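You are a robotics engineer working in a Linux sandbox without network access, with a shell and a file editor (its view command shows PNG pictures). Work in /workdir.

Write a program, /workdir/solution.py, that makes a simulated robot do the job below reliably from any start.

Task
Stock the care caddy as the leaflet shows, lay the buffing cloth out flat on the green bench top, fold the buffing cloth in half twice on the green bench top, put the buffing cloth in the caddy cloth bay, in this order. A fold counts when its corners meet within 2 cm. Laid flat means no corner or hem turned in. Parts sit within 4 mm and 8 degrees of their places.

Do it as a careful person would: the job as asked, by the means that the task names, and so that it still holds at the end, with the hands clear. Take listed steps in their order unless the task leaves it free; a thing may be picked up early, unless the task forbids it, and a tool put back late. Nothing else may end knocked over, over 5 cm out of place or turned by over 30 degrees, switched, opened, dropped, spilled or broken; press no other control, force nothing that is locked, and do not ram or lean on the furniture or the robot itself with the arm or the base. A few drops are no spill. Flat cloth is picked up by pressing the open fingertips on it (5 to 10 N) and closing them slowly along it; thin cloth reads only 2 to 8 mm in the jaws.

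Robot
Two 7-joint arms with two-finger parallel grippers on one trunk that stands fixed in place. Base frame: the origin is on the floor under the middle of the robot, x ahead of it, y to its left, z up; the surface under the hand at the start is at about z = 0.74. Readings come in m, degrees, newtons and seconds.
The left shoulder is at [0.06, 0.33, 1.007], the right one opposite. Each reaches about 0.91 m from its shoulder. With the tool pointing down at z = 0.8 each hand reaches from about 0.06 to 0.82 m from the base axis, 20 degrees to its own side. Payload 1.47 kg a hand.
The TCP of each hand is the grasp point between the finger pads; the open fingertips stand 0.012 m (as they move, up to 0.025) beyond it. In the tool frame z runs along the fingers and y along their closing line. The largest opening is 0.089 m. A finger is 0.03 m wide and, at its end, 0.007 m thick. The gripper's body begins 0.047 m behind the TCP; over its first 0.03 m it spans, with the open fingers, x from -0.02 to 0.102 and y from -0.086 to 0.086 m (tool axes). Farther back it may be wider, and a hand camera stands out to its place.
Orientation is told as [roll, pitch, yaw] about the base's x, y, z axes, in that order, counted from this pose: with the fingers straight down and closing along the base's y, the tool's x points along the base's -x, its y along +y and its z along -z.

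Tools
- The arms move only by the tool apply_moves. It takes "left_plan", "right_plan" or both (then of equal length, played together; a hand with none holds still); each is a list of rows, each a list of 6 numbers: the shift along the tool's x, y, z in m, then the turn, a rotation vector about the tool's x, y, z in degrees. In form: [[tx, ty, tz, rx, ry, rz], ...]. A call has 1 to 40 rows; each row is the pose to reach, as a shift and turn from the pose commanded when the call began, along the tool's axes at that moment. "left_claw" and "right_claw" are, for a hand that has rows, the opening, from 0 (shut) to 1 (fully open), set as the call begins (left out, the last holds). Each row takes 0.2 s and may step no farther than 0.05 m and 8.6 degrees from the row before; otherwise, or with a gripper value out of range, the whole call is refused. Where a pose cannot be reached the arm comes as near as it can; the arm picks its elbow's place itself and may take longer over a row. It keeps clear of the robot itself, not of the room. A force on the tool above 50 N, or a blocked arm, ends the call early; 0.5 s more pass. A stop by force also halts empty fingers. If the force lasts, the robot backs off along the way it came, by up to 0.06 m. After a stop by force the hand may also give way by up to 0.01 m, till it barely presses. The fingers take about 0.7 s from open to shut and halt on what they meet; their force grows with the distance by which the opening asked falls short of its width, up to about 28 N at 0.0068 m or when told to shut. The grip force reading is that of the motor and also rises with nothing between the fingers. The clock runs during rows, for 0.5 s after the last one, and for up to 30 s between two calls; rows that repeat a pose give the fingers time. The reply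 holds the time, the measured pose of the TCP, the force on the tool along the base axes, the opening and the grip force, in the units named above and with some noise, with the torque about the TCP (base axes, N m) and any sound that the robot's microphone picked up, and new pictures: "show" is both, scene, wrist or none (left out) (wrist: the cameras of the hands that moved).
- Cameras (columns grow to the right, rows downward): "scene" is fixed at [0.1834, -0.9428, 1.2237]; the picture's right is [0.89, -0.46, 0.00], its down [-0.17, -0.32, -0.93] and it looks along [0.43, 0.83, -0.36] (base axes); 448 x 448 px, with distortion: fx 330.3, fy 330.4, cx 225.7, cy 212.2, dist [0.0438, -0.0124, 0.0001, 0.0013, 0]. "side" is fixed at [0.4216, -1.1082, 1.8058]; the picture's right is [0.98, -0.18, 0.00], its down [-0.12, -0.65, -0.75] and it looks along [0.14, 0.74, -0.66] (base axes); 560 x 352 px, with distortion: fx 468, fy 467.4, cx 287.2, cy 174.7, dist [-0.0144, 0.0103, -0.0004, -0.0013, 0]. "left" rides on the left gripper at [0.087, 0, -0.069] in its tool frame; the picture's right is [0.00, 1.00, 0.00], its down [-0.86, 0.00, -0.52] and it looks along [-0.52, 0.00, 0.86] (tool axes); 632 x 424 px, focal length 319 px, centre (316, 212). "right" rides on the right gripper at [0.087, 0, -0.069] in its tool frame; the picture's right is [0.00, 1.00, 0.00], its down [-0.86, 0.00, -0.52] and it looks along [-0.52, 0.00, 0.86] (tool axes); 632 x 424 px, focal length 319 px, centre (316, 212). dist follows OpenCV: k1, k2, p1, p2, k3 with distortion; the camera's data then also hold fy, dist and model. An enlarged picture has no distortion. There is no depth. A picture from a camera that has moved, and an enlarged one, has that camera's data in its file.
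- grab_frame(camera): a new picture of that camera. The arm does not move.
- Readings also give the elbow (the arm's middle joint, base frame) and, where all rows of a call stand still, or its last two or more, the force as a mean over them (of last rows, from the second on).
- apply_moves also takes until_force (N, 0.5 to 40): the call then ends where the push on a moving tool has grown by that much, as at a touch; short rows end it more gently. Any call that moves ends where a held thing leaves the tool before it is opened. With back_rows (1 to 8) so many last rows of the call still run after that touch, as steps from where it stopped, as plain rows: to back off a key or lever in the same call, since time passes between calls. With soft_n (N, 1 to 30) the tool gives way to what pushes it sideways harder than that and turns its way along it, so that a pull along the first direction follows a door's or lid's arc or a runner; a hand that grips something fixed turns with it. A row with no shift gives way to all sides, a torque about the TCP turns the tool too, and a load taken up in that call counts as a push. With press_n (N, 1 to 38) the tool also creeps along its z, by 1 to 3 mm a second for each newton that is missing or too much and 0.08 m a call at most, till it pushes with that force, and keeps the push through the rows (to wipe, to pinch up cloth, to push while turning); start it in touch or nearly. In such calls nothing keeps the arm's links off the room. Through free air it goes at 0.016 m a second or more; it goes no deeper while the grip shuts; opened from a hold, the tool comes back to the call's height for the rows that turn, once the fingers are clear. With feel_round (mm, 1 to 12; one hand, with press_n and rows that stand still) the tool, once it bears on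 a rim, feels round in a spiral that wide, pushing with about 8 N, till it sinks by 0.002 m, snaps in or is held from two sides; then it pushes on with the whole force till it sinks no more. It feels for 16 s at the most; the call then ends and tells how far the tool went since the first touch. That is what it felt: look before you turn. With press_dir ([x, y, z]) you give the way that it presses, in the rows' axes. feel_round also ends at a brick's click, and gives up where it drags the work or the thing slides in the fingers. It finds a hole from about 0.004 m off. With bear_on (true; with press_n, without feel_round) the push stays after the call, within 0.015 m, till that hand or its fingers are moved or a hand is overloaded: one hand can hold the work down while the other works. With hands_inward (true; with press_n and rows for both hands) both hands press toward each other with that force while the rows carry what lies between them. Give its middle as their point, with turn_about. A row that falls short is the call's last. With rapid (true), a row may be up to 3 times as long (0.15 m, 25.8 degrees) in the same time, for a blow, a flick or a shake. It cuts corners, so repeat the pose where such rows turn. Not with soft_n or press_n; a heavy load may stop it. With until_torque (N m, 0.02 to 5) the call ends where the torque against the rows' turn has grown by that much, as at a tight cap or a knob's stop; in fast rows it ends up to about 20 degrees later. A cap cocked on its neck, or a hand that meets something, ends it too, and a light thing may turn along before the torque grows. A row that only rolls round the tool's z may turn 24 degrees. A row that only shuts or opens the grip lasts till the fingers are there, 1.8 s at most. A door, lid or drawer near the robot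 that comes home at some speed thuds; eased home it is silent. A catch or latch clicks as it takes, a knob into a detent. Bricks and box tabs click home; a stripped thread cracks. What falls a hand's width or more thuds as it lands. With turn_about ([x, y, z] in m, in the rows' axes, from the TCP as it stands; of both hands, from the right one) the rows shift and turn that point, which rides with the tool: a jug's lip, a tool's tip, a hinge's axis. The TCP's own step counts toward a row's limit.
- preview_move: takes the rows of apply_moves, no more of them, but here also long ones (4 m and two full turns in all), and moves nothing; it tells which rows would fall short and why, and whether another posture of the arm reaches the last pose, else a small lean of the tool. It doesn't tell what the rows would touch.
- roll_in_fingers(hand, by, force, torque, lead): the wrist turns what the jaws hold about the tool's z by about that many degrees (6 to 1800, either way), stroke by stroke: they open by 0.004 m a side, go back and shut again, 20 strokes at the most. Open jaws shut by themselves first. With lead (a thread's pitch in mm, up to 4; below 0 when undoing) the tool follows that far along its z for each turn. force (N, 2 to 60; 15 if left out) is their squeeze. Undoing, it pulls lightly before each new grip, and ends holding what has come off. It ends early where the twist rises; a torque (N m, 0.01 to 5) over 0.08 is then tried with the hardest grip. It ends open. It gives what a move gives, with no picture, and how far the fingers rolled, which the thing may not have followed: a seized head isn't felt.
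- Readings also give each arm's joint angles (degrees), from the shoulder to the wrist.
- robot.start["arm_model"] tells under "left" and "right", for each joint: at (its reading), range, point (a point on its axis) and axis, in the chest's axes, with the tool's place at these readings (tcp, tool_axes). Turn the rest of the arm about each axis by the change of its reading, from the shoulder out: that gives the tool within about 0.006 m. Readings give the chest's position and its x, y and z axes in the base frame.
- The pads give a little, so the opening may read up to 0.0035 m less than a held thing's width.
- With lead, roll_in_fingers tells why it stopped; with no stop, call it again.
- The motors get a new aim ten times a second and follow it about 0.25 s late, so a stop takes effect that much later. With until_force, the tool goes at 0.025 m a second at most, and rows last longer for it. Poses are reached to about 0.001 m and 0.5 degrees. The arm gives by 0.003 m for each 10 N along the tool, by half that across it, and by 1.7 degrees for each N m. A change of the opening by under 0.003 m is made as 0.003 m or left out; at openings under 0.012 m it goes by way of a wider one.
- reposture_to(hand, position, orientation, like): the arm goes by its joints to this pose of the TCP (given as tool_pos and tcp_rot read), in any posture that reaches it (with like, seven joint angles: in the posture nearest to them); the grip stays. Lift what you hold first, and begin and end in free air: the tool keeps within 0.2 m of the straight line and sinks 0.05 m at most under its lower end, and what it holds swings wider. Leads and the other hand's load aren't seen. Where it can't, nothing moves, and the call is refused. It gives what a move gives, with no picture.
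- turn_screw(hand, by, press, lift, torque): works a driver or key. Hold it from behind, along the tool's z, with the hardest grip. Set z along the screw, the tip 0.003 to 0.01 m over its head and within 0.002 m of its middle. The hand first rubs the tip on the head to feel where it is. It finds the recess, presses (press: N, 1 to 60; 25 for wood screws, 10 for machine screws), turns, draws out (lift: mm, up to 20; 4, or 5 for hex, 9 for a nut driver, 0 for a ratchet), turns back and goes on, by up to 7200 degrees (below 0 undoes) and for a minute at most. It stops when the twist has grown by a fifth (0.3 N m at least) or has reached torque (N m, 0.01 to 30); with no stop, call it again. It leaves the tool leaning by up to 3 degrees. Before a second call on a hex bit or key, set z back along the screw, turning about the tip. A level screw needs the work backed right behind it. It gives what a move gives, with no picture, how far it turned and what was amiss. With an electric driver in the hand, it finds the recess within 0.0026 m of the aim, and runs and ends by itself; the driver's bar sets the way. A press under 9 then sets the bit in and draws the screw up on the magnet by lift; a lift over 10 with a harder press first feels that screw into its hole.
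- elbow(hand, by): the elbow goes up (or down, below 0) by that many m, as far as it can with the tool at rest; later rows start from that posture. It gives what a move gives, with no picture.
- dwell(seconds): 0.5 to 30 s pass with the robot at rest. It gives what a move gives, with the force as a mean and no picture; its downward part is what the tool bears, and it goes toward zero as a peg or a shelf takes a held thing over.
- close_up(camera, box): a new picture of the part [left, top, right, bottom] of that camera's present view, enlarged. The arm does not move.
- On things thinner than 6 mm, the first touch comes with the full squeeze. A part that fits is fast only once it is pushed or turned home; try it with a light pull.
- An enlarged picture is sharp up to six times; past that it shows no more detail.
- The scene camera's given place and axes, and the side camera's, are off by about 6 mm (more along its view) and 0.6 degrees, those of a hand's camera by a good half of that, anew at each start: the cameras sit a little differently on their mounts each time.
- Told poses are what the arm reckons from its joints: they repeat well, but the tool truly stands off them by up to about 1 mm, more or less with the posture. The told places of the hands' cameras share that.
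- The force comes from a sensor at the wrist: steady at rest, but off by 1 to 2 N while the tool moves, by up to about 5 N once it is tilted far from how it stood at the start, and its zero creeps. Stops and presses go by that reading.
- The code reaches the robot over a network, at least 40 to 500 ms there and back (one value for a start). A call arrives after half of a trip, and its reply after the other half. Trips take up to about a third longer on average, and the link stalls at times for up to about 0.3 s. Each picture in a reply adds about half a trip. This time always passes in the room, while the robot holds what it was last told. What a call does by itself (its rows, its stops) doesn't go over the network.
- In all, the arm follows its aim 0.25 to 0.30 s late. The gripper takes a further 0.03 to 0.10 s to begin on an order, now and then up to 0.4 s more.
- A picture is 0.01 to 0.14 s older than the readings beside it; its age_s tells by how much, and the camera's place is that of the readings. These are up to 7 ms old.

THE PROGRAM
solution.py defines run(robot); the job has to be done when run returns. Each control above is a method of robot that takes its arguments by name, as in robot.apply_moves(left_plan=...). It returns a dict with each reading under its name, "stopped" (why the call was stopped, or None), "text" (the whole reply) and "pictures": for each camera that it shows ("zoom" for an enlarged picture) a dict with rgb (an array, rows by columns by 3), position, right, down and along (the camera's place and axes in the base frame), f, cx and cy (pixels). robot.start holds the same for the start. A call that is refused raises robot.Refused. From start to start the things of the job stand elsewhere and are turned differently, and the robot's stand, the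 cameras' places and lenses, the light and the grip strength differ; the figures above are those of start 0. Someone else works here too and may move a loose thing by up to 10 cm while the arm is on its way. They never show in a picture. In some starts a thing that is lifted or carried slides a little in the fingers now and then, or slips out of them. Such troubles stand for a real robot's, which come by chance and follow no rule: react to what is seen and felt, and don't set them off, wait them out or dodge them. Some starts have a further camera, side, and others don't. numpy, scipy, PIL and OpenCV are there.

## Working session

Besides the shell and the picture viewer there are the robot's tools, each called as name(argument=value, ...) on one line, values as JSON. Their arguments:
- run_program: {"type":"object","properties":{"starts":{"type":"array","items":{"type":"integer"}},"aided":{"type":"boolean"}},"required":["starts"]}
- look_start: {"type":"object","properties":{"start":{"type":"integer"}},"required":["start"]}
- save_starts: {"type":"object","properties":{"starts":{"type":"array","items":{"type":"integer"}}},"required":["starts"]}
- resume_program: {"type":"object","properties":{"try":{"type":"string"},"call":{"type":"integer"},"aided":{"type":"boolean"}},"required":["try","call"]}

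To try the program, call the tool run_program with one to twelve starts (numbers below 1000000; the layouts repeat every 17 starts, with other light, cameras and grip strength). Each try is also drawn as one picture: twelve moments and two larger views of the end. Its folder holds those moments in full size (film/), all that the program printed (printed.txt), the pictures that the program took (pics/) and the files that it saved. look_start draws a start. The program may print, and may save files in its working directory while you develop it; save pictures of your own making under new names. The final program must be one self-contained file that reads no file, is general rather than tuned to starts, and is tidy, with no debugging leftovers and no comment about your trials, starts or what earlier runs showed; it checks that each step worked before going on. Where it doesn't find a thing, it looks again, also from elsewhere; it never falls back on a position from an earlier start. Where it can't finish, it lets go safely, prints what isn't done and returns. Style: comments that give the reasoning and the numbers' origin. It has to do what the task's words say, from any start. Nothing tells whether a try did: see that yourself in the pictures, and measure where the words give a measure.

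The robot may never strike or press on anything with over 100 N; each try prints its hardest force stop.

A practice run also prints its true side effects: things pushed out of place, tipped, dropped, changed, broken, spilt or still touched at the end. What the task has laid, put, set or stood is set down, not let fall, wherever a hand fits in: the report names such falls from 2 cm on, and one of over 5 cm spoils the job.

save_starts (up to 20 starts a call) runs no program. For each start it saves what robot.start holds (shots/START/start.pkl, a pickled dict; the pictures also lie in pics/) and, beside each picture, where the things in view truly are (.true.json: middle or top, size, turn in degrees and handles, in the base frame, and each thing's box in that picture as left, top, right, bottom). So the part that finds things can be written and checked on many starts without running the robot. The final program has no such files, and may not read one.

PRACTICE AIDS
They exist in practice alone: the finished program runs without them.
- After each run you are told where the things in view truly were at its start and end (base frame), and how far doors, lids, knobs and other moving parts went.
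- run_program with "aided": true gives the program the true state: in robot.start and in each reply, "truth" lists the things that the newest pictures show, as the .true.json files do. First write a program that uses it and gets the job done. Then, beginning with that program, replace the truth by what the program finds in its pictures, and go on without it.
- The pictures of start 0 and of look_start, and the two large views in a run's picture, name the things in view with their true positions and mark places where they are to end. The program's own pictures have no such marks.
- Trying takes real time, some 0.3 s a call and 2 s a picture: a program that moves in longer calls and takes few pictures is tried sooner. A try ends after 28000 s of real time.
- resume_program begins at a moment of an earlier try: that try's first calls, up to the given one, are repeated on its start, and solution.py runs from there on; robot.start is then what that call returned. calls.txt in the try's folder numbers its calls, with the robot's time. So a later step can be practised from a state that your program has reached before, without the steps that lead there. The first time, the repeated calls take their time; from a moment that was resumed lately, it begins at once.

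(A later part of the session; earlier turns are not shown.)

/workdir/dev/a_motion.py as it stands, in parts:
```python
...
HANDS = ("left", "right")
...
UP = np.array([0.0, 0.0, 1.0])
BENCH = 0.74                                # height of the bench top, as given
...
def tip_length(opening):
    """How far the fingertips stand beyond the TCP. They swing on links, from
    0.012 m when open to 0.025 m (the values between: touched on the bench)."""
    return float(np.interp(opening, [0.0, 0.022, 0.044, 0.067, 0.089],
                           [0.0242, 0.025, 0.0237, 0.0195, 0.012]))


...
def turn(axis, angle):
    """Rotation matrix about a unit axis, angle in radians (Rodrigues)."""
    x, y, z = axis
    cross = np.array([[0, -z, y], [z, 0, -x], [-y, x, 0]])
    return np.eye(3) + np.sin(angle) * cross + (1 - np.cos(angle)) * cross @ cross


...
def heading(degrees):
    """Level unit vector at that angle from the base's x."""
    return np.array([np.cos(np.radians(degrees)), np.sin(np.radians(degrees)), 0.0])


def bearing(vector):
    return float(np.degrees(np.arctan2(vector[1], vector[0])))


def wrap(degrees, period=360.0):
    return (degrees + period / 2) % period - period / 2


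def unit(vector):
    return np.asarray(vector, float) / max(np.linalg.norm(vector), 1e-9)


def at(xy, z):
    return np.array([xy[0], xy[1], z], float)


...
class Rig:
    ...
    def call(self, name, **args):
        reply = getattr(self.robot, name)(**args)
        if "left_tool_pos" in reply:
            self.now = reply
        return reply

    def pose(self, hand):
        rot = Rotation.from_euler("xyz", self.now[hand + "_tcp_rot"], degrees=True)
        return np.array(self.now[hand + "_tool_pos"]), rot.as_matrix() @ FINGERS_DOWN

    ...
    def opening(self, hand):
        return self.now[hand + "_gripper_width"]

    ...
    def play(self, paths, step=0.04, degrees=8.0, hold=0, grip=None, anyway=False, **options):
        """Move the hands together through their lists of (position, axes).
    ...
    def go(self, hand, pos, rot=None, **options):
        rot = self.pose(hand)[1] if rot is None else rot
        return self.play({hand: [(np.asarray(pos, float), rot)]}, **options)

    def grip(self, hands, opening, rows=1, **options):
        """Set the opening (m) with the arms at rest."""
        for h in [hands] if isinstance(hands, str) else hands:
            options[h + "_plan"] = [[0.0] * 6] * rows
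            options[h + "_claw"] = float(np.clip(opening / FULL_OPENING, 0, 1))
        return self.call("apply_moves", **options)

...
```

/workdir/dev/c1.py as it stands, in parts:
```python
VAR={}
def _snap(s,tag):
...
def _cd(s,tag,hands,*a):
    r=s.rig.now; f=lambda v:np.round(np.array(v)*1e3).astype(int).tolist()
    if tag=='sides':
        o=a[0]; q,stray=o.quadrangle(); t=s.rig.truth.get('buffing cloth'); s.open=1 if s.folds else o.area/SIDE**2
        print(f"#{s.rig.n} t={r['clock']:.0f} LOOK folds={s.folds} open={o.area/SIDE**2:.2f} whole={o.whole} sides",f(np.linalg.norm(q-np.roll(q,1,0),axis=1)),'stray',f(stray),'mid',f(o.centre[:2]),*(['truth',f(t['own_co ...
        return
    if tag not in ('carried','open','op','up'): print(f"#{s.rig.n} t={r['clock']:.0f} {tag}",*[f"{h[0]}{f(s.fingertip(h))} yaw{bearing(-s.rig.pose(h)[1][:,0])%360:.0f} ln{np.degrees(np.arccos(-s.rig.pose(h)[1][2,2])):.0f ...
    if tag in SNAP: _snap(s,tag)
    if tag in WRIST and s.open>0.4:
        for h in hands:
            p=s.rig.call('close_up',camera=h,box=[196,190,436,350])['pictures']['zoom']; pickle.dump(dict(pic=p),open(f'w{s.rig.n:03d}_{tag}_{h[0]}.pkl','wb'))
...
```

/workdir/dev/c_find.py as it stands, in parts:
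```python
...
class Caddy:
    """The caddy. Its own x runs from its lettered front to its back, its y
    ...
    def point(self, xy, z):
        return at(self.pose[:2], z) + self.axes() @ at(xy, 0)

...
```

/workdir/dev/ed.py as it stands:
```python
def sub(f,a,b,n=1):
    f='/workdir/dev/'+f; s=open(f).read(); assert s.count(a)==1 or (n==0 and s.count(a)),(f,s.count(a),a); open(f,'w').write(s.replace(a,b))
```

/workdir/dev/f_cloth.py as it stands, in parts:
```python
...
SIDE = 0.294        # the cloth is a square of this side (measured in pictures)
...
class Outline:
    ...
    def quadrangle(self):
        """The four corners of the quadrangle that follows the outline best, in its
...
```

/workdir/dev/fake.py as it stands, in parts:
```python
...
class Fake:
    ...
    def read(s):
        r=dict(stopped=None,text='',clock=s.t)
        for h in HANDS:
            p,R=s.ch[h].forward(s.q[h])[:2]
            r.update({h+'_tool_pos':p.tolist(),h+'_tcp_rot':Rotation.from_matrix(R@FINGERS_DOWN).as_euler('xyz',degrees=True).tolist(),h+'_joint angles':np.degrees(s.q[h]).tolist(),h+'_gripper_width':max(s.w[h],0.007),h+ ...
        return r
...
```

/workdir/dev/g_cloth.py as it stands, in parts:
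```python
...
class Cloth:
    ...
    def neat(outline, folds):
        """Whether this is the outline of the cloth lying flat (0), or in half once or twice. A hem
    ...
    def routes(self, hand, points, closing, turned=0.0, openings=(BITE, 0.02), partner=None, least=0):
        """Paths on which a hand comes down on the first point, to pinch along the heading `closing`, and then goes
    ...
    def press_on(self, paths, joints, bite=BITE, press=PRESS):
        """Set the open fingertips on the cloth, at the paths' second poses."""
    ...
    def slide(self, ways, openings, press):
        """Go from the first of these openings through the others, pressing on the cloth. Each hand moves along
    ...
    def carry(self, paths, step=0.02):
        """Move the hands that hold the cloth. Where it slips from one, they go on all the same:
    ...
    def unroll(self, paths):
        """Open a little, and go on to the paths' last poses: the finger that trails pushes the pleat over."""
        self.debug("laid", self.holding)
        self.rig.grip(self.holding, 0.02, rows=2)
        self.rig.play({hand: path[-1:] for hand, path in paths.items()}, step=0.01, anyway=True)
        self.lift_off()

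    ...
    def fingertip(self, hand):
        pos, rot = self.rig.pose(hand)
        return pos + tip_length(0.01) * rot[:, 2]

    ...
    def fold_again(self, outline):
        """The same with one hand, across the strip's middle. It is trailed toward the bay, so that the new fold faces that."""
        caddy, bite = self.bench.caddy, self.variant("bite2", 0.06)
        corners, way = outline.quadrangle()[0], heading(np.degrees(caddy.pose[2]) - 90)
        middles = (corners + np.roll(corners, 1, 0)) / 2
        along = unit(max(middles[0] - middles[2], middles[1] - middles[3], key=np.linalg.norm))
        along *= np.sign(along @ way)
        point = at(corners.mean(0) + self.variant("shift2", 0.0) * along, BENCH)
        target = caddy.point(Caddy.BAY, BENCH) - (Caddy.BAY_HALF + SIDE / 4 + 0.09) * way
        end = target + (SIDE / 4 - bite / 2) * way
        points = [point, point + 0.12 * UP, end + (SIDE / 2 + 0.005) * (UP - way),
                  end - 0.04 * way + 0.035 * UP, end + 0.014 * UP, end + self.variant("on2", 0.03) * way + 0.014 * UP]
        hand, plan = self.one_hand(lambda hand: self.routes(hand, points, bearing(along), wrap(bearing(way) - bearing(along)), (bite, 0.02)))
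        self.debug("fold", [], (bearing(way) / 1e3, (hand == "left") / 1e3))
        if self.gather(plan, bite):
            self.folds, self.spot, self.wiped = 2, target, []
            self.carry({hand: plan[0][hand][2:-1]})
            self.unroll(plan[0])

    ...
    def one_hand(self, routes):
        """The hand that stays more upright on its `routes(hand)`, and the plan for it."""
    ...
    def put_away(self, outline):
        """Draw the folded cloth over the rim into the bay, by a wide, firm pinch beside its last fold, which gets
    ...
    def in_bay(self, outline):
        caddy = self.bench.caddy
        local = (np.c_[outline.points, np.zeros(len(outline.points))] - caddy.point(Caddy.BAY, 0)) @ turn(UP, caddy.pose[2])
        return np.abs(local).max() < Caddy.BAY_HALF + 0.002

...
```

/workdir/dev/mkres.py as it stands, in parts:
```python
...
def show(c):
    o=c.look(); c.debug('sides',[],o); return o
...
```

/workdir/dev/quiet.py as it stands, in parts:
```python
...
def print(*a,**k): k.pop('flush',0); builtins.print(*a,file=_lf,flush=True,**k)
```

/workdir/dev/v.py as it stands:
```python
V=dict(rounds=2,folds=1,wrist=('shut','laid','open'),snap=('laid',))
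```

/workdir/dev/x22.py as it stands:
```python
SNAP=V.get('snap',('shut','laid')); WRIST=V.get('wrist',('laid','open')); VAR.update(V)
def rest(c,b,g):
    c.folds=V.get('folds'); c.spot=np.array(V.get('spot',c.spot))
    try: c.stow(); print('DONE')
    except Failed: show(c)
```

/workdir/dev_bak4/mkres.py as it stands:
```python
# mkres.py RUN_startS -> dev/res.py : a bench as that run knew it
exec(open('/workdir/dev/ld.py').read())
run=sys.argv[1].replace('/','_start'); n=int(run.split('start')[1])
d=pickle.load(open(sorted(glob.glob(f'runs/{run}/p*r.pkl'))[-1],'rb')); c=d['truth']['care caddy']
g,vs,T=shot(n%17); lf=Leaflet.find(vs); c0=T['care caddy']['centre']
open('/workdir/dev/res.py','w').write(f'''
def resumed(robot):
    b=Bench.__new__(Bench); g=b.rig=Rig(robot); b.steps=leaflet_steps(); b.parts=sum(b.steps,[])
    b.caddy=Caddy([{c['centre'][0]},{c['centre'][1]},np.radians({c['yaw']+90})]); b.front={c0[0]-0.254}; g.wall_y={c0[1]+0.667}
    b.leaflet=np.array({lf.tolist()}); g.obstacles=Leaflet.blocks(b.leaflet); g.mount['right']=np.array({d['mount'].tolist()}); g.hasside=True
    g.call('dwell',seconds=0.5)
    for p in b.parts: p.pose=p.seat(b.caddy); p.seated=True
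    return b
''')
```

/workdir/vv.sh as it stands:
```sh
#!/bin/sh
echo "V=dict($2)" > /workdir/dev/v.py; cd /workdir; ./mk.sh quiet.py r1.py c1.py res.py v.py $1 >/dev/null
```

View /workdir/v/a.png

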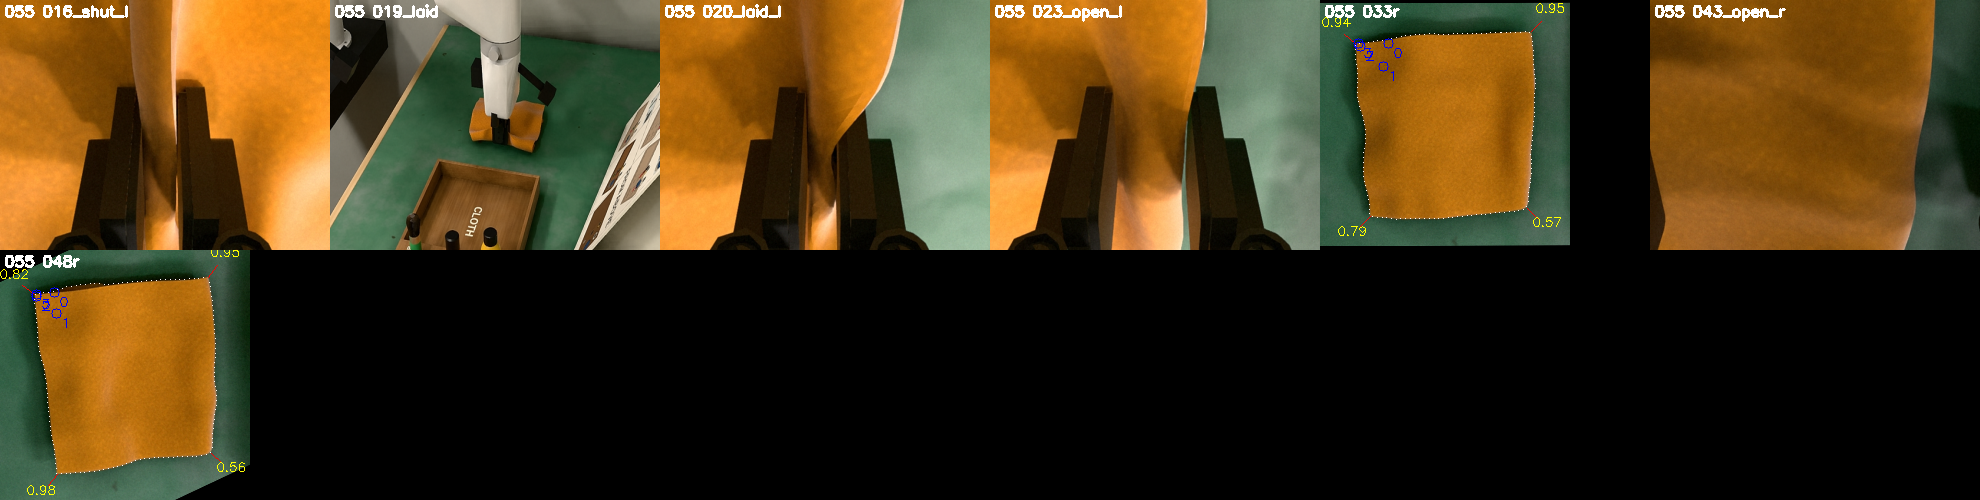

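```bash
cd /workdir && python3 - <<'EOF'
exec(open('/workdir/dev/ed.py').read())
sub('g_cloth.py',"""self.variant("shift2", 0.0) * along, BENCH)""","""self.variant("shift2", 0.0) * along + (self.variant("side2", 0.0), 0, 0), BENCH)""")
sub('c1.py',"t['lies_open'],t['top_z']]","t['lies_open'],t['top_z'],'apart',_apart(t['own_corners'],s.folds)]")
open('/workdir/dev/c1.py','a').write('''
def _apart(C,folds):
    C=np.array(C); D=cdist(C,C)*1e3
    return round(D.max()) if folds==2 else round(min(max(D[0,1],D[2,3]),max(D[0,3],D[1,2]))) if folds==1 else ''
''')
open('/workdir/dev/x22.py','a').write('''
def two(c,b,g):
    c.folds=1; c.fold_again(show(c)); c.put_away(show(c)); show(c)
def one(c,b,g):
    c.folds=2; c.put_away(show(c)); show(c)
''')
EOF
python3 dev/mkres.py 054/2@211=two && ./vv.sh x22.py "shift2=-0.009,wrist=(),snap=('laid','carried')"
```

```text
[(349.7, 'two')]
```

resume_program(try="054_start2", call=211, aided=true)

```text
start 2: the program ran to its end; ended at 431 s after 51 calls; force stops 0; side effects: none; picture: runs/056_start2/film.png
truly, at the start (base frame, m): guitar polish bottle middle [0.354, -0.129, 0.796], turned 0.0 degrees; lemon oil bottle middle [0.486, 0.029, 0.789], turned -49.0 degrees; fret paste tin middle [0.429, -0.204, 0.753], turned -172.0 degrees; string cleaner stick middle [0.405, -0.314, 0.78], turned -56.0 degrees; fret eraser middle [0.359, 0.0, 0.754], turned -66.0 degrees; dusting brush middle [0.546, 0.051, 0.79], turned -124.0 degrees; buffing cloth middle [0.515, 0.221, 0.758], its own corners [[0.478, 0.229, 0.741], [0.504, 0.122, 0.741], [0.451, 0.195, 0.745], [0.596, 0.329, 0.741]], 23% lying open; green bench top top [0.727, 0.035, 0.74], turned 90.0 degrees; caddy cloth bay top [0.582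, -0.136, 0.746], turned 90.0 degrees; care caddy middle [0.582, -0.202, 0.757], turned -90.0 degrees
truly, at the end (base frame, m): guitar polish bottle middle [0.653, -0.375, 0.804], turned 0.0 degrees; lemon oil bottle middle [0.653, -0.308, 0.797], turned 9.0 degrees; fret paste tin middle [0.586, -0.373, 0.775], turned -20.0 degrees; string cleaner stick middle [0.591, -0.308, 0.788], turned 22.0 degrees; fret eraser middle [0.52, -0.373, 0.774], turned -90.0 degrees; dusting brush middle [0.527, -0.305, 0.798], turned -90.0 degrees; buffing cloth middle [0.588, -0.129, 0.76], its own corners [[0.667, -0.084, 0.784], [0.643, -0.073, 0.786], [0.655, -0.093, 0.777], [0.652, -0.094, 0.779]], 18% lying open; green bench top top [0.727, 0.035, 0.74], turned 90.0 degrees; caddy cloth bay top [0.588, -0.181, 0.746], turned 90.0 degrees; care caddy middle [0.587, -0.247, 0.757], turned -90.0 degrees
```

```bash
cd /workdir && ./vv.sh x22.py "shift2=-0.009,side2=0.018,on2=0.045,wrist=(),snap=('laid',)"
```

```text
(no output)
```

resume_program(try="054_start2", call=211, aided=true)

```text
start 2: the program ran to its end; ended at 413 s after 39 calls; force stops 1, the hardest at 50 N; side effects: ck cloth is still touched; picture: runs/057_start2/film.png
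truly, at the start (base frame, m): guitar polish bottle middle [0.354, -0.129, 0.796], turned 0.0 degrees; lemon oil bottle middle [0.486, 0.029, 0.789], turned -49.0 degrees; fret paste tin middle [0.429, -0.204, 0.753], turned -172.0 degrees; string cleaner stick middle [0.405, -0.314, 0.78], turned -56.0 degrees; fret eraser middle [0.359, 0.0, 0.754], turned -66.0 degrees; dusting brush middle [0.546, 0.051, 0.79], turned -124.0 degrees; buffing cloth middle [0.515, 0.221, 0.758], its own corners [[0.478, 0.229, 0.741], [0.504, 0.122, 0.741], [0.451, 0.195, 0.745], [0.596, 0.329, 0.741]], 23% lying open; green bench top top [0.727, 0.035, 0.74], turned 90.0 degrees; caddy cloth bay top [0.582, -0.136, 0.746], turned 90.0 degrees; care caddy middle [0.582, -0.202, 0.757], turned -90.0 degrees
truly, at the end (base frame, m): guitar polish bottle middle [0.656, -0.427, 0.804], turned 2.0 degrees; lemon oil bottle middle [0.654, -0.357, 0.797], turned 12.0 degrees; fret paste tin middle [0.59, -0.427, 0.775], turned -10.0 degrees; string cleaner stick middle [0.592, -0.359, 0.788], turned 36.0 degrees; fret eraser middle [0.523, -0.427, 0.774], turned -88.0 degrees; dusting brush middle [0.528, -0.359, 0.798], turned -83.0 degrees; buffing cloth middle [0.566, -0.092, 0.759], its own corners [[0.629, -0.063, 0.741], [0.578, -0.133, 0.743], [0.587, 0.029, 0.743], [0.616, -0.063, 0.752]], 18% lying open; green bench top top [0.727, 0.035, 0.74], turned 90.0 degrees; caddy cloth bay top [0.585, -0.234, 0.746], turned 92.0 degrees; care caddy middle [0.587, -0.3, 0.757], turned -88.0 degrees; care kit leaflet middle [0.885, -0.033, 0.873], turned -100.0 degrees
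```

```bash
cd /workdir && S=330x300 python3 dev/rows.py 056 057
```

```text
056 #4 t=352 LOOK folds=1 open=0.51 whole=True sides [149, 292, 149, 297] stray 8 mid [593, 165] truth [[665, 19, 745], [664, 15, 742], [660, 310, 742], [662, 310, 749]] 0.51 0.752 apart 7
#5 t=356 fold [-90, 1]
#15 t=372 shut l[596, 173, 743] yaw181 ln1 sw-32 F[-1.9, 1.2, 12.1] w10.0
#18 t=378 laid l[579, 78, 748] yaw180 ln0 sw-32 F[0.0, 0.3, 1.6] w10.0
#30 t=394 LOOK folds=2 open=0.27 whole=True sides [156, 147, 151, 165] stray 21 mid [581, 112] truth [[658, 169, 741], [633, 199, 741], [651, 180, 747], [649, 181, 753]] 0.28 0.761 apart 39
#30 t=394 away [0]
#38 t=413 shut r[583, 80, 745] yaw182 ln0 sw1 F[-0.4, 0.0, 9.8] w7.9
#40 t=417 laid r[583, -163, 758] yaw180 ln0 sw2 F[0.6, 3.0, 8.8] w7.2
#51 t=431 LOOK folds=2 open=0.15 whole=True sides [147, 98, 148, 78] stray 34 mid [583, -124] truth [[667, -84, 784], [643, -73, 786], [655, -93, 777], [652, -94, 779]] 0.18 0.792 apart 26

057 #4 t=352 LOOK folds=1 open=0.51 whole=True sides [149, 292, 149, 297] stray 8 mid [593, 165] truth [[665, 19, 745], [664, 15, 742], [660, 310, 742], [662, 310, 749]] 0.51 0.752 apart 7
#5 t=356 fold [-90, 1]
#15 t=373 shut l[614, 173, 742] yaw182 ln0 sw-29 F[-0.8, 1.9, 10.7] w10.8
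#16 t=378 laid l[579, 77, 748] yaw180 ln0 sw-28 F[0.0, 0.2, 0.7] w10.8
#30 t=395 LOOK folds=2 open=0.24 whole=True sides [269, 122, 147, 163] stray 69 mid [580, 132] truth [[634, 151, 741], [591, 34, 744], [587, 257, 743], [630, 166, 761]] 0.26 0.793 apart 223
#30 t=395 away [0]
#38 t=410 shut r[585, 83, 747] yaw172 ln1 sw2 F[-0.1, 1.8, 9.9] w7.9
   ! 39 stopped in row 15 (right hand): the force on the tool passed its limit at 50 N (the readings are from after the stop); the commanded pose is now the measured on
Traceback (most recent call last):
  File "solution.py", line 2480, in run
    try: globals()[fn](c,b,g)
         ~~~~~~~~~~~~~^^^^^^^
  File "solution.py", line 2493, in two
    c.folds=1; c.fold_again(show(c)); c.put_away(show(c)); show(c)
                                      ~~~~~~~~~~^^^^^^^^^
  File "solution.py", line 2314, in put_away
    self.carry({hand: plan[0][hand][2:-1]})
    ~~~~~~~~~~^^^^^^^^^^^^^^^^^^^^^^^^^^^^^
  File "solution.py", line 2045, in carry
    raise Failed("an arm was stopped with the cloth")
<run_path>.Failed: an arm was stopped with the cloth
```

View /workdir/v/a.png

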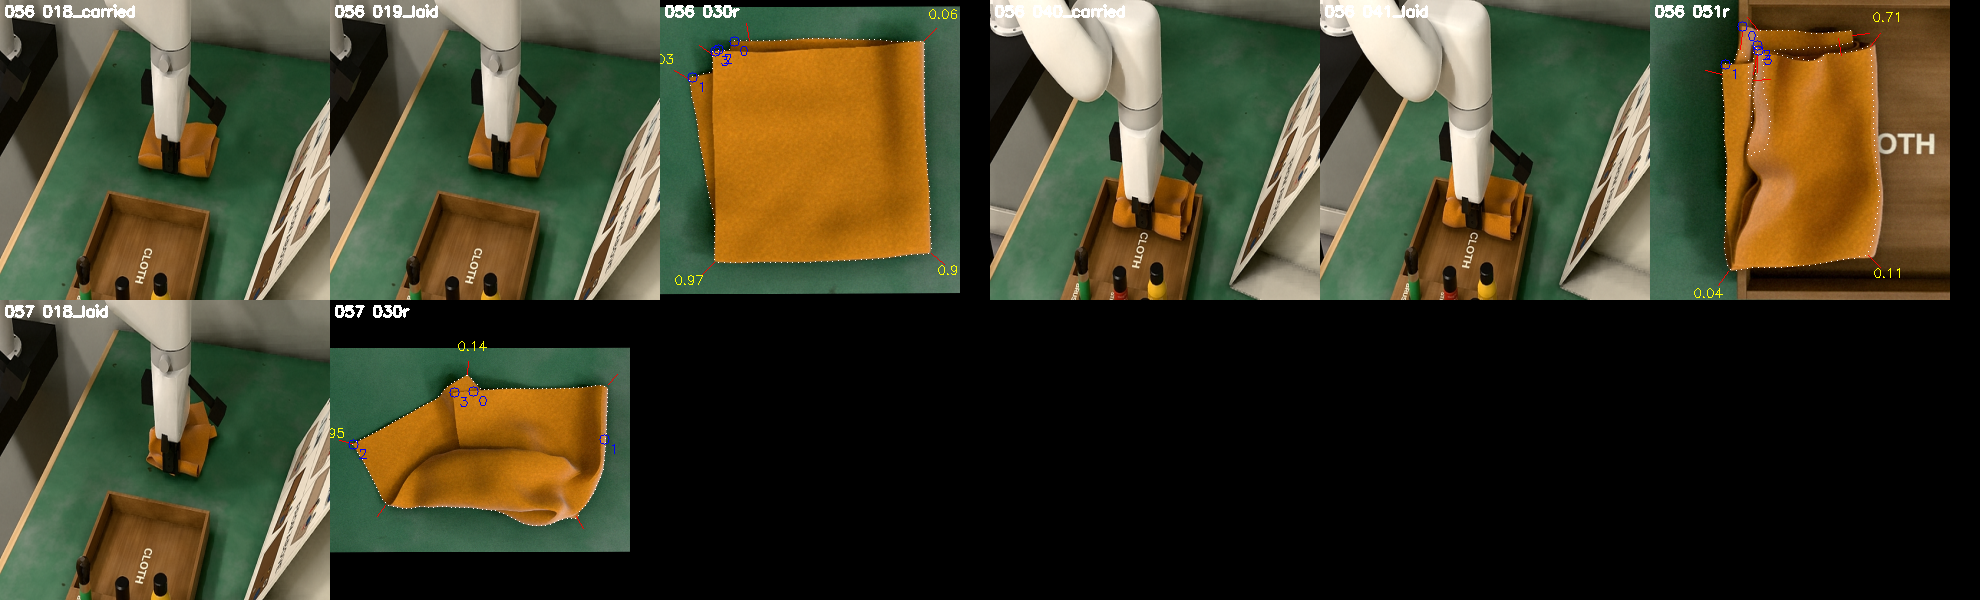

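```bash
cd /workdir && for f in runs/048_*/log.txt; do awk '/ fold \[.*, 1\]/{k="S"} / away /{k="A"} / shut /&&k{match($0,/ w[0-9.]+/); printf "%s%s ",k,substr($0,RSTART+2,RLENGTH-2); p=k; k=""} / laid /&&p{match($0,/ w[0-9.]+/); printf "(%s) ",substr($0,RSTART+2,RLENGTH-2); p=""} /LOOK/{p=""} END{print FILENAME}' $f; done; grep -h "folds=2" runs/048_*/log.txt | grep -v "mid \[[0-9]*, -" | cut -c1-200; grep -h " shut " runs/048_*/log.txt | grep -o " w[0-9.]*" | sed 's/ w//' | awk '{h[int($1)]++} END{for(k in h) print k,h[k]}' | sort -n | tr '\n' ';'
```

```text
S3.2 S10.8 (10.8) A8.0 runs/048_start0/log.txt
runs/048_start1/log.txt
S5.1 (5.1) runs/048_start10/log.txt
S3.3 S2.4 S2.0 S3.3 S3.3 S9.7 (3.5) A9.9 runs/048_start12/log.txt
S3.1 S3.1 S3.9 S3.9 S3.6 S3.6 S3.1 S3.6 S3.1 S3.6 S3.1 S3.1 runs/048_start13/log.txt
S5.9 (5.9) A8.8 runs/048_start15/log.txt
S4.3 (5.3) A8.9 runs/048_start2/log.txt
S2.3 S5.7 (5.7) A9.6 runs/048_start3/log.txt
S5.2 (5.2) A10.8 runs/048_start4/log.txt
S6.0 (6.0) A10.8 runs/048_start5/log.txt
runs/048_start6/log.txt
S5.9 (5.9) A10.7 runs/048_start7/log.txt
#371 t=756 LOOK folds=2 open=0.26 whole=True sides [155, 145, 157, 146] stray 5 mid [586, 38] truth [[667, -34, 741], [580, -12, 747], [648, -14, 745], [637, -21, 752]] 0.28 0.774
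#529 t=1026 LOOK folds=2 open=0.32 whole=False sides [232, 148, 120, 239] stray 71 mid [753, 106] truth [[781, 20, 744], [743, 19, 754], [859, 164, 745], [821, 33, 749]] 0.33 0.774
#457 t=822 LOOK folds=2 open=0.25 whole=True sides [150, 153, 140, 148] stray 10 mid [333, 211] truth [[279, 132, 755], [254, 143, 734], [265, 153, 773], [316, 158, 746]] 0.27 0.773
#478 t=863 LOOK folds=2 open=0.13 whole=True sides [147, 80, 137, 68] stray 19 mid [555, 61] truth [[521, 103, 747], [548, 129, 747], [485, 127, 747], [502, 83, 749]] 0.19 0.787
#474 t=793 LOOK folds=2 open=0.27 whole=True sides [158, 145, 156, 158] stray 14 mid [301, 103] truth [[242, 17, 752], [242, 22, 741], [262, 42, 771], [233, 46, 761]] 0.28 0.771
#232 t=387 LOOK folds=2 open=0.25 whole=True sides [151, 142, 143, 158] stray 14 mid [625, 45] truth [[704, -18, 742], [640, -35, 747], [642, -17, 760], [656, 69, 778]] 0.27 0.778
#482 t=994 LOOK folds=2 open=0.25 whole=True sides [151, 146, 145, 148] stray 3 mid [587, 114] truth [[601, 42, 751], [655, 35, 741], [648, 45, 757], [655, 50, 743]] 0.26 0.76
#443 t=854 LOOK folds=2 open=0.26 whole=True sides [150, 149, 150, 150] stray 6 mid [569, 94] truth [[623, 23, 756], [610, 45, 743], [639, 39, 763], [645, 21, 741]] 0.27 0.774
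#318 t=509 LOOK folds=2 open=0.25 whole=True sides [148, 151, 145, 152] stray 10 mid [513, 110] truth [[588, 47, 741], [529, 36, 745], [534, 54, 747], [589, 56, 744]] 0.26 0.764
#407 t=773 LOOK folds=2 open=0.25 whole=True sides [155, 144, 146, 148] stray 3 mid [632, 165] truth [[698, 102, 746], [704, 90, 747], [645, 94, 754], [668, 126, 745]] 0.26 0.767
0 6;1 9;2 90;3 67;4 33;5 18;6 21;7 7;8 10;9 6;10 16;11 1;12 2;
```

```bash
cd /workdir && cat > dev/x23.py <<'EOF'
SNAP=V.get('snap',()); WRIST=V.get('wrist',()); VAR.update(V)
def wr(c,tag,hands=HANDS,box=(166,160,466,360),snap=False):
    g=c.rig
    for h in hands:
        p=g.call('close_up',camera=h,box=list(box))['pictures']['zoom']; pickle.dump(dict(pic=p),open(f'w{g.n:03d}_{tag}_{h[0]}.pkl','wb'))
    t=g.truth['buffing cloth']; print(tag,np.round(np.array(t['own_corners'])*1e3).astype(int).tolist(),[g.opening(h) for h in hands],[np.round(c.fingertip(h)*1e3).tolist() for h in hands])
    if snap: _snap(c,tag)
def fold2(c,b,g):
    c.folds=1; o=show(c); (taken,bite),press=V.get("take2",(0.035,0.043)),V.get('press',5); print(V)
    q=o.quadrangle()[0]; m=(q+np.roll(q,1,0))/2
    hem,target=sorted(max(m[0::2],m[1::2],key=lambda e:np.linalg.norm(e[0]-e[1])),key=lambda p:p[1]); way=unit(target-hem)
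    start,end=at(hem+taken*way,BENCH),at(target-taken*way,BENCH); rise=0.357*np.linalg.norm(end-start)*UP
    pts=[start-bite/2*way,start+0.35*(end-start)+rise,start+0.65*(end-start)+rise,end+0.012*UP,end+(taken+0.02)*way+0.008*UP]
    h,plan=c.one_hand(lambda hand:c.routes(hand,pts,bearing(way))); P=plan[0][h]
    P[1]=(P[1][0],turn(np.cross(way,UP),np.radians(V.get('tilt',0)))@P[1][1])
    c.press_on(*plan,bite=bite,press=press); wr(c,'p',[h])
    c.slide({h:way},np.linspace(bite,0,5),press); g.grip(h,0,rows=4,press_n=press); wr(c,'shut',[h])
    for how in V.get('clear',('re','re','twist','lean')):
        if g.opening(h)<0.0075: break
        pos,rot=g.pose(h); tip=c.fingertip(h)
        R={'re':rot,'twist':turn(UP,0.35)@rot,'lean':turn(np.cross(way,UP),-0.35)@rot}[how]
        g.grip(h,0.018,rows=3,press_n=2); g.go(h,tip-tip_length(0.01)*R[:,2]+0.002*UP*(how=='lean'),R,anyway=True); g.grip(h,0,rows=5,**({} if how=='lean' else {'press_n':press})); wr(c,how,[h])
    c.carry({h:P[2:3]}); wr(c,'c',[h]); c.carry({h:P[3:-1]}); c.unroll(plan[0]); c.folds=2; c.spot=(hem+3*target)/4; show(c)
EOF
python3 dev/mkres.py 054/2@211=fold2 && ./vv.sh x23.py ""
```

```text
[(349.7, 'fold2')]
```

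resume_program(try="054_start2", call=211)

```text
start 2: the program ran to its end; ended at 367 s after 12 calls; force stops 0; side effects: ck cloth is still touched; picture: runs/058_start2/film.png
truly, at the start (base frame, m): guitar polish bottle middle [0.354, -0.129, 0.796], turned 0.0 degrees; lemon oil bottle middle [0.486, 0.029, 0.789], turned -49.0 degrees; fret paste tin middle [0.429, -0.204, 0.753], turned -172.0 degrees; string cleaner stick middle [0.405, -0.314, 0.78], turned -56.0 degrees; fret eraser middle [0.359, 0.0, 0.754], turned -66.0 degrees; dusting brush middle [0.546, 0.051, 0.79], turned -124.0 degrees; buffing cloth middle [0.515, 0.221, 0.758], its own corners [[0.478, 0.229, 0.741], [0.504, 0.122, 0.741], [0.451, 0.195, 0.745], [0.596, 0.329, 0.741]], 23% lying open; green bench top top [0.727, 0.035, 0.74], turned 90.0 degrees; caddy cloth bay top [0.582, -0.136, 0.746], turned 90.0 degrees; care caddy middle [0.582, -0.202, 0.757], turned -90.0 degrees
truly, at the end (base frame, m): guitar polish bottle middle [0.648, -0.329, 0.804], turned 0.0 degrees; lemon oil bottle middle [0.648, -0.261, 0.797], turned 10.0 degrees; fret paste tin middle [0.581, -0.33, 0.775], turned -13.0 degrees; string cleaner stick middle [0.586, -0.261, 0.788], turned 34.0 degrees; fret eraser middle [0.516, -0.329, 0.774], turned -90.0 degrees; dusting brush middle [0.523, -0.26, 0.798], turned -84.0 degrees; buffing cloth middle [0.595, 0.162, 0.743], its own corners [[0.666, 0.019, 0.745], [0.665, 0.015, 0.743], [0.66, 0.31, 0.742], [0.662, 0.31, 0.749]], 51% lying open; green bench top top [0.727, 0.035, 0.74], turned 90.0 degrees; caddy cloth bay top [0.582, -0.136, 0.746], turned 90.0 degrees; care caddy middle [0.582, -0.202, 0.757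], turned -90.0 degrees; care kit leaflet middle [0.885, -0.033, 0.873], turned -100.0 degrees
```

```bash
cd /workdir && cat runs/058_start2/log.txt | cut -c1-200 | tail; ./vv.sh x23.py "take2=(0.03,0.038),tilt=2"
```

```text
         ~~~~~~~~~~~~~^^^^^^^
  File "solution.py", line 2501, in fold2
    c.press_on(*plan,bite=bite,press=press); wr(c,'p',[h])
                                             ~~^^^^^^^^^^^
  File "solution.py", line 2491, in wr
    t=g.truth['buffing cloth']; print(tag,np.round(np.array(t['own_corners'])*1e3).astype(int).tolist(),[g.opening(h) for h in hands],[np.round(c.fingertip(h)*1e3).tolist() for h in hands])
      ~~~~~~~^^^^^^^^^^^^^^^^^
KeyError: 'buffing cloth'

rt 13 15.5 03:14:18
```

```bash
cd /workdir && ./vv.sh x23.py ""
```

```text
(no output)
```

resume_program(try="054_start2", call=211, aided=true)

```text
start 2: the program ran to its end; ended at 417 s after 48 calls; force stops 0; side effects: none; picture: runs/059_start2/film.png
truly, at the start (base frame, m): guitar polish bottle middle [0.354, -0.129, 0.796], turned 0.0 degrees; lemon oil bottle middle [0.486, 0.029, 0.789], turned -49.0 degrees; fret paste tin middle [0.429, -0.204, 0.753], turned -172.0 degrees; string cleaner stick middle [0.405, -0.314, 0.78], turned -56.0 degrees; fret eraser middle [0.359, 0.0, 0.754], turned -66.0 degrees; dusting brush middle [0.546, 0.051, 0.79], turned -124.0 degrees; buffing cloth middle [0.515, 0.221, 0.758], its own corners [[0.478, 0.229, 0.741], [0.504, 0.122, 0.741], [0.451, 0.195, 0.745], [0.596, 0.329, 0.741]], 23% lying open; green bench top top [0.727, 0.035, 0.74], turned 90.0 degrees; caddy cloth bay top [0.582, -0.136, 0.746], turned 90.0 degrees; care caddy middle [0.582, -0.202, 0.757], turned -90.0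 degrees
truly, at the end (base frame, m): guitar polish bottle middle [0.648, -0.329, 0.804], turned 0.0 degrees; lemon oil bottle middle [0.648, -0.261, 0.797], turned 10.0 degrees; fret paste tin middle [0.581, -0.33, 0.775], turned -13.0 degrees; string cleaner stick middle [0.586, -0.261, 0.788], turned 34.0 degrees; fret eraser middle [0.516, -0.329, 0.774], turned -90.0 degrees; dusting brush middle [0.523, -0.26, 0.798], turned -84.0 degrees; buffing cloth middle [0.594, 0.234, 0.747], its own corners [[0.645, 0.328, 0.745], [0.643, 0.135, 0.748], [0.661, 0.318, 0.741], [0.663, 0.319, 0.747]], 32% lying open; green bench top top [0.727, 0.035, 0.74], turned 90.0 degrees; caddy cloth bay top [0.582, -0.136, 0.746], turned 90.0 degrees
```

```bash
cd /workdir && ./vv.sh x23.py "take2=(0.028,0.036),tilt=2"
```

```text
(no output)
```

resume_program(try="054_start2", call=211, aided=true)

```text
start 2: the program ran to its end; ended at 412 s after 44 calls; force stops 0; side effects: none; picture: runs/060_start2/film.png
truly, at the start (base frame, m): guitar polish bottle middle [0.354, -0.129, 0.796], turned 0.0 degrees; lemon oil bottle middle [0.486, 0.029, 0.789], turned -49.0 degrees; fret paste tin middle [0.429, -0.204, 0.753], turned -172.0 degrees; string cleaner stick middle [0.405, -0.314, 0.78], turned -56.0 degrees; fret eraser middle [0.359, 0.0, 0.754], turned -66.0 degrees; dusting brush middle [0.546, 0.051, 0.79], turned -124.0 degrees; buffing cloth middle [0.515, 0.221, 0.758], its own corners [[0.478, 0.229, 0.741], [0.504, 0.122, 0.741], [0.451, 0.195, 0.745], [0.596, 0.329, 0.741]], 23% lying open; green bench top top [0.727, 0.035, 0.74], turned 90.0 degrees; caddy cloth bay top [0.582, -0.136, 0.746], turned 90.0 degrees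; care caddy middle [0.582, -0.202, 0.757], turned -90.0 degrees
truly, at the end (base frame, m): guitar polish bottle middle [0.648, -0.329, 0.804], turned 0.0 degrees; lemon oil bottle middle [0.648, -0.261, 0.797], turned 10.0 degrees; fret paste tin middle [0.581, -0.33, 0.775], turned -13.0 degrees; string cleaner stick middle [0.586, -0.261, 0.788], turned 34.0 degrees; fret eraser middle [0.516, -0.329, 0.774], turned -90.0 degrees; dusting brush middle [0.523, -0.26, 0.798], turned -84.0 degrees; buffing cloth middle [0.591, 0.251, 0.745], its own corners [[0.659, 0.327, 0.746], [0.654, 0.319, 0.747], [0.658, 0.319, 0.741], [0.661, 0.321, 0.745]], 27% lying open; green bench top top [0.727, 0.035, 0.74], turned 90.0 degrees; caddy cloth bay top [0.582, -0.136, 0.746], turned 90.0 degrees
```

```bash
cd /workdir && S=330x220 python3 dev/rows.py 059 060
```

```text
059 #4 t=352 LOOK folds=1 open=0.51 whole=True sides [149, 292, 149, 297] stray 8 mid [593, 165] truth [[665, 19, 745], [664, 15, 742], [660, 310, 742], [662, 310, 749]] 0.51 0.752 apart 7
{}
p [[666, 19, 745], [665, 15, 743], [660, 310, 742], [662, 310, 749]] [0.0428] [[597.0, 29.0, 741.0]]
shut [[655, 25, 762], [649, 24, 763], [660, 308, 742], [663, 309, 749]] [0.0108] [[597.0, 50.0, 742.0]]
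re [[655, 25, 761], [650, 24, 762], [660, 308, 742], [663, 309, 749]] [0.01] [[597.0, 51.0, 742.0]]
re [[654, 26, 760], [649, 25, 762], [660, 308, 742], [663, 309, 749]] [0.0096] [[598.0, 53.0, 742.0]]
twist [[655, 41, 763], [651, 40, 762], [661, 308, 742], [663, 309, 750]] [0.0096] [[598.0, 53.0, 742.0]]
lean [[649, 43, 771], [653, 33, 753], [661, 308, 742], [663, 309, 749]] [0.0092] [[599.0, 54.0, 747.0]]
c [[645, 103, 823], [658, 25, 748], [661, 308, 742], [663, 309, 749]] [0.0092] [[594.0, 130.0, 817.0]]
#37 t=402 laid l[590, 276, 751] yaw182 ln0 sw-23 F[-0.1, -0.1, 0.2] w9.2
#48 t=417 LOOK folds=2 open=0.31 whole=True sides [147, 144, 163, 210] stray 11 mid [592, 236] truth [[645, 328, 745], [643, 135, 748], [661, 318, 741], [663, 319, 747]] 0.32 0.774 apart 193

060 #4 t=352 LOOK folds=1 open=0.51 whole=True sides [149, 292, 149, 297] stray 8 mid [593, 165] truth [[665, 19, 745], [664, 15, 742], [660, 310, 742], [662, 310, 749]] 0.51 0.752 apart 7
{'take2': (0.028, 0.036), 'tilt': 2}
p [[666, 20, 745], [665, 15, 743], [660, 310, 742], [662, 310, 749]] [0.0355] [[598.0, 27.0, 741.0]]
shut [[659, 23, 759], [654, 20, 760], [660, 310, 742], [662, 310, 749]] [0.01] [[598.0, 45.0, 742.0]]
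re [[659, 23, 759], [655, 20, 760], [660, 310, 742], [662, 310, 749]] [0.01] [[598.0, 46.0, 742.0]]
re [[658, 23, 759], [654, 21, 760], [660, 310, 742], [662, 311, 749]] [0.01] [[598.0, 46.0, 742.0]]
twist [[652, 36, 773], [648, 27, 762], [658, 308, 742], [660, 308, 750]] [0.0043] [[598.0, 46.0, 742.0]]
c [[639, 100, 847], [629, 90, 839], [658, 308, 742], [660, 308, 750]] [0.004] [[592.0, 130.0, 823.0]]
#33 t=397 laid l[592, 283, 754] yaw182 ln0 sw-24 F[-0.1, 0.6, 3.2] w4.0
#44 t=412 LOOK folds=2 open=0.26 whole=True sides [148, 147, 151, 156] stray 6 mid [588, 251] truth [[659, 327, 746], [654, 319, 747], [658, 319, 741], [661, 321, 745]] 0.27 0.76 apart 9
```

View /workdir/v/a.png

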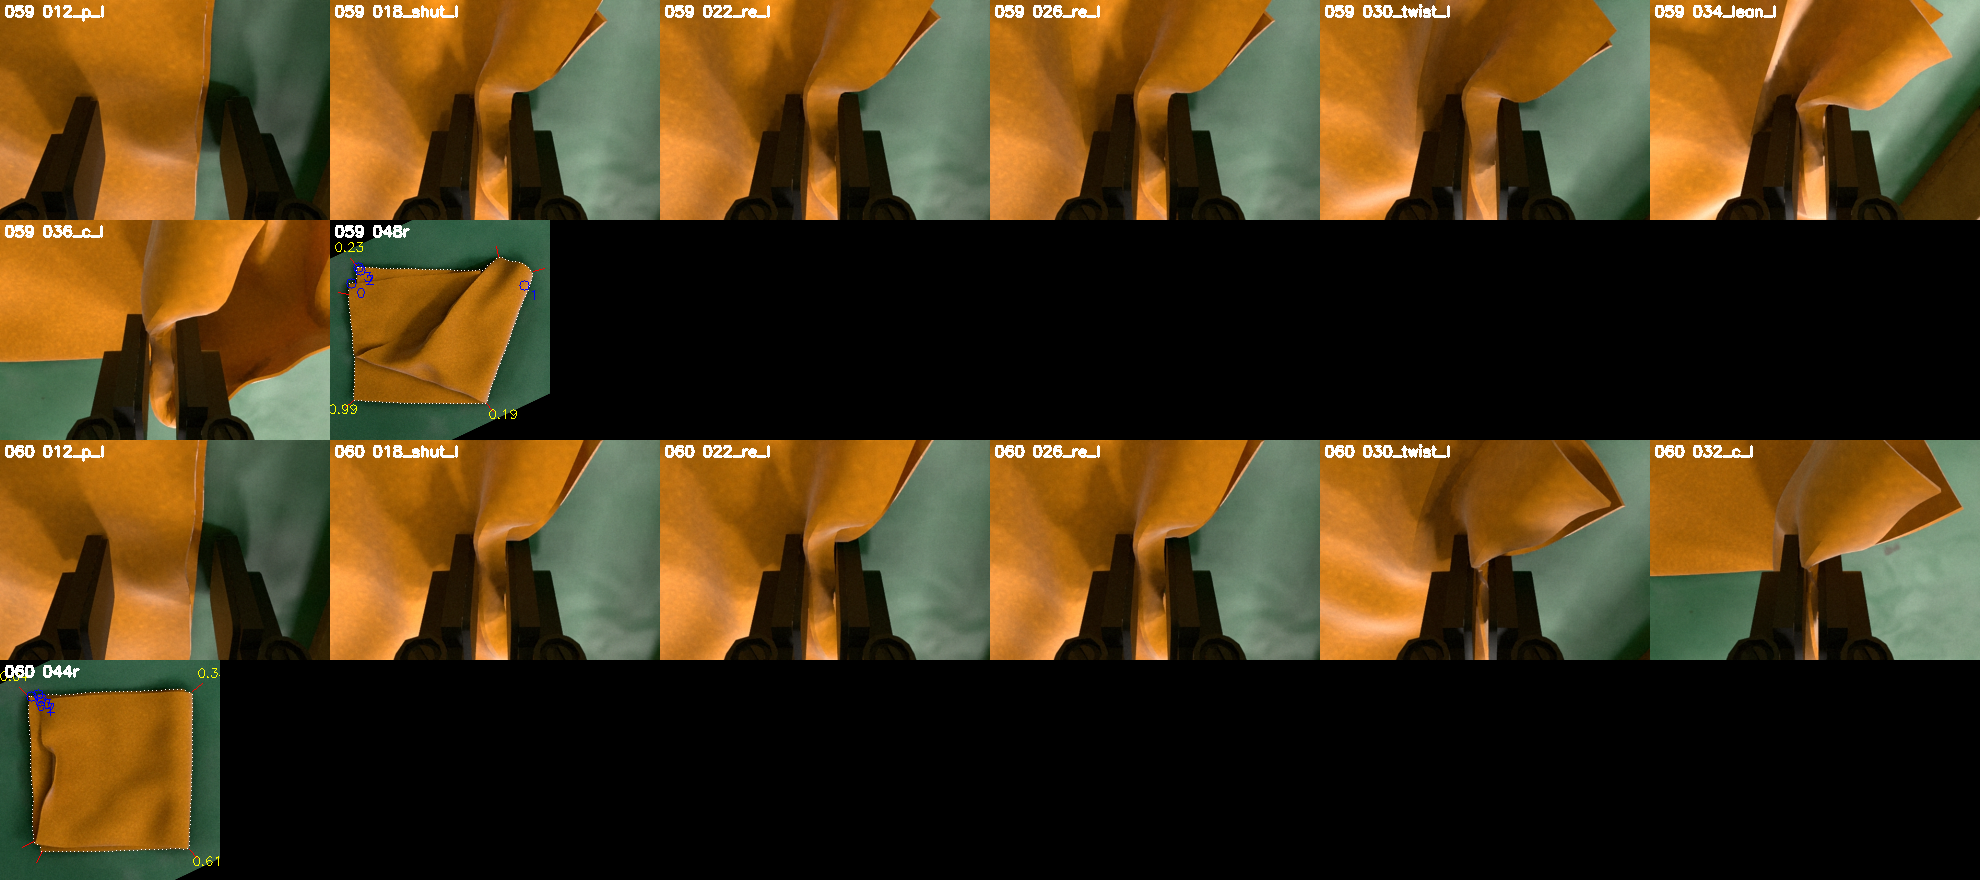

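```bash
cd /workdir && cat >> dev/x23.py <<'EOF'
def under(pivot,way,rot,op,lean):
    R=turn(np.cross(way,UP),np.radians(lean))@rot; y=R[:,1]*np.sign(R[:,1]@way)
    return pivot+(op/2+0.007)*y-tip_length(op)*R[:,2],R
def scoop(c,h,plan,way,bite,press):
    g=c.rig; P=plan[0][h]; rot=P[1][1]; P[1]=(P[1][0],turn(np.cross(way,UP),np.radians(V.get('tilt',2)))@rot)
    c.press_on(*plan,bite=bite,press=press); least=V.get('least',0.016)
    c.slide({h:way},np.linspace(bite,least,4),press); wr(c,'s',[h])
    op=V.get('op',0.03); anchor=at(c.fingertip(h)+least/2*way,BENCH+0.0005)
    g.play({h:[under(anchor-(op+0.007)*way,way,rot,op,8)]},grip=op,hold=1,anyway=True)
    g.play({h:[under(anchor-(op+0.007)*way,way,rot,op,V.get('lean',35)),under(anchor-V.get('short',0.018)*way,way,rot,op,V.get('lean',35))]},step=0.006,anyway=True); wr(c,'under',[h],snap=True)
    g.grip(h,0,rows=4); wr(c,'shut',[h])
def away(c,b,g):
    taken=V.get('taken',0.04); bite=taken+0.008; print(V)
    c.folds=2; o=show(c); q=o.quadrangle()[0]; m=(q+np.roll(q,1,0))/2
    i=np.argmax((m-o.centre)@heading(270)); out=unit(np.cross(q[i]-q[i-1],UP))
    s=at(m[i]-taken*out,BENCH); p=s+bite/2*out; T=b.caddy.point(Caddy.BAY,Caddy.BAY_FLOOR); held=V.get('held',0.03); L=SIDE/2-held
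    way=np.degrees(b.caddy.pose[2])+V.get('way',270); w=heading(way); e=T+(SIDE/4-held+0.005)*w
    pts=[p,at(s-0.02*out,BENCH+0.06),at(s-0.07*out,BENCH+L+0.065),at(e-(L+0.005)*w,BENCH+L+0.065),e-L*w+(L+0.015)*UP,e-0.035*w+0.05*UP,e+0.014*UP,e+0.02*w+0.014*UP]
    h,plan=c.one_hand(lambda h:c.routes(h,pts,bearing(out),wrap(way-bearing(out)))); P=plan[0][h]
    scoop(c,h,plan,-out,bite,V.get('press',5))
    for i in range(2,8):
        c.carry({h:[P[i]]})
        if i in (3,7): wr(c,f'c{i}',[h]*(i==7),snap=i==3)
    c.unroll(plan[0]); c.spot=T; o=show(c); print(c.neat(o,2),c.in_bay(o))
EOF
python3 dev/mkres.py 060/2@255=away && ./vv.sh x23.py ""
```

```text
[(412.3, 'away')]
```

resume_program(try="060_start2", call=255, aided=true)

```text
start 2: the program ran to its end; ended at 466 s after 40 calls; force stops 0; side effects: none; picture: runs/061_start2/film.png
truly, at the start (base frame, m): guitar polish bottle middle [0.354, -0.129, 0.796], turned 0.0 degrees; lemon oil bottle middle [0.486, 0.029, 0.789], turned -49.0 degrees; fret paste tin middle [0.429, -0.204, 0.753], turned -172.0 degrees; string cleaner stick middle [0.405, -0.314, 0.78], turned -56.0 degrees; fret eraser middle [0.359, 0.0, 0.754], turned -66.0 degrees; dusting brush middle [0.546, 0.051, 0.79], turned -124.0 degrees; buffing cloth middle [0.515, 0.221, 0.758], its own corners [[0.478, 0.229, 0.741], [0.504, 0.122, 0.741], [0.451, 0.195, 0.745], [0.596, 0.329, 0.741]], 23% lying open; green bench top top [0.727, 0.035, 0.74], turned 90.0 degrees; caddy cloth bay top [0.582, -0.136, 0.746], turned 90.0 degrees; care caddy middle [0.582, -0.202, 0.757], turned -90.0 degrees
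truly, at the end (base frame, m): guitar polish bottle middle [0.648, -0.329, 0.804], turned 0.0 degrees; lemon oil bottle middle [0.648, -0.261, 0.797], turned 10.0 degrees; fret paste tin middle [0.581, -0.33, 0.775], turned -13.0 degrees; string cleaner stick middle [0.586, -0.261, 0.788], turned 34.0 degrees; fret eraser middle [0.516, -0.329, 0.774], turned -90.0 degrees; dusting brush middle [0.523, -0.26, 0.798], turned -84.0 degrees; buffing cloth middle [0.588, -0.153, 0.752], its own corners [[0.655, -0.07, 0.749], [0.658, -0.09, 0.751], [0.657, -0.091, 0.747], [0.657, -0.088, 0.749]], 27% lying open; green bench top top [0.727, 0.035, 0.74], turned 90.0 degrees; caddy cloth bay top [0.582, -0.136, 0.746], turned 90.0 degrees; care caddy middle [0.582, -0.202, 0.757], turned -90.0 degrees
```

```bash
cd /workdir && S=450x300 python3 dev/rows.py 061
```

```text
061 {}
#5 t=416 LOOK folds=2 open=0.26 whole=True sides [148, 147, 151, 156] stray 7 mid [589, 251] truth [[659, 327, 746], [654, 319, 747], [658, 319, 741], [661, 321, 745]] 0.27 0.76 apart 9
s [[661, 325, 745], [658, 315, 746], [659, 318, 741], [662, 319, 744]] [0.0163] [[593.0, 207.0, 743.0]]
under [[660, 336, 745], [660, 323, 747], [659, 328, 741], [662, 330, 744]] [0.0304] [[593.0, 214.0, 752.0]]
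shut [[661, 345, 746], [662, 325, 747], [660, 337, 741], [663, 339, 745]] [0.0032] [[593.0, 215.0, 752.0]]
c3 [[661, 301, 788], [658, 303, 810], [663, 286, 789], [658, 298, 789]] [] []
c7 [[656, -66, 747], [661, -85, 751], [657, -91, 747], [657, -88, 749]] [0.0032] [[590.0, -185.0, 765.0]]
#30 t=452 laid l[590, -185, 765] yaw180 ln10 sw-38 F[-0.8, 0.5, 3.4] w3.2
#40 t=466 LOOK folds=2 open=0.25 whole=True sides [149, 142, 145, 160] stray 8 mid [587, -148] truth [[655, -70, 749], [658, -90, 751], [657, -91, 747], [657, -88, 749]] 0.27 0.775 apart 21
True True
```

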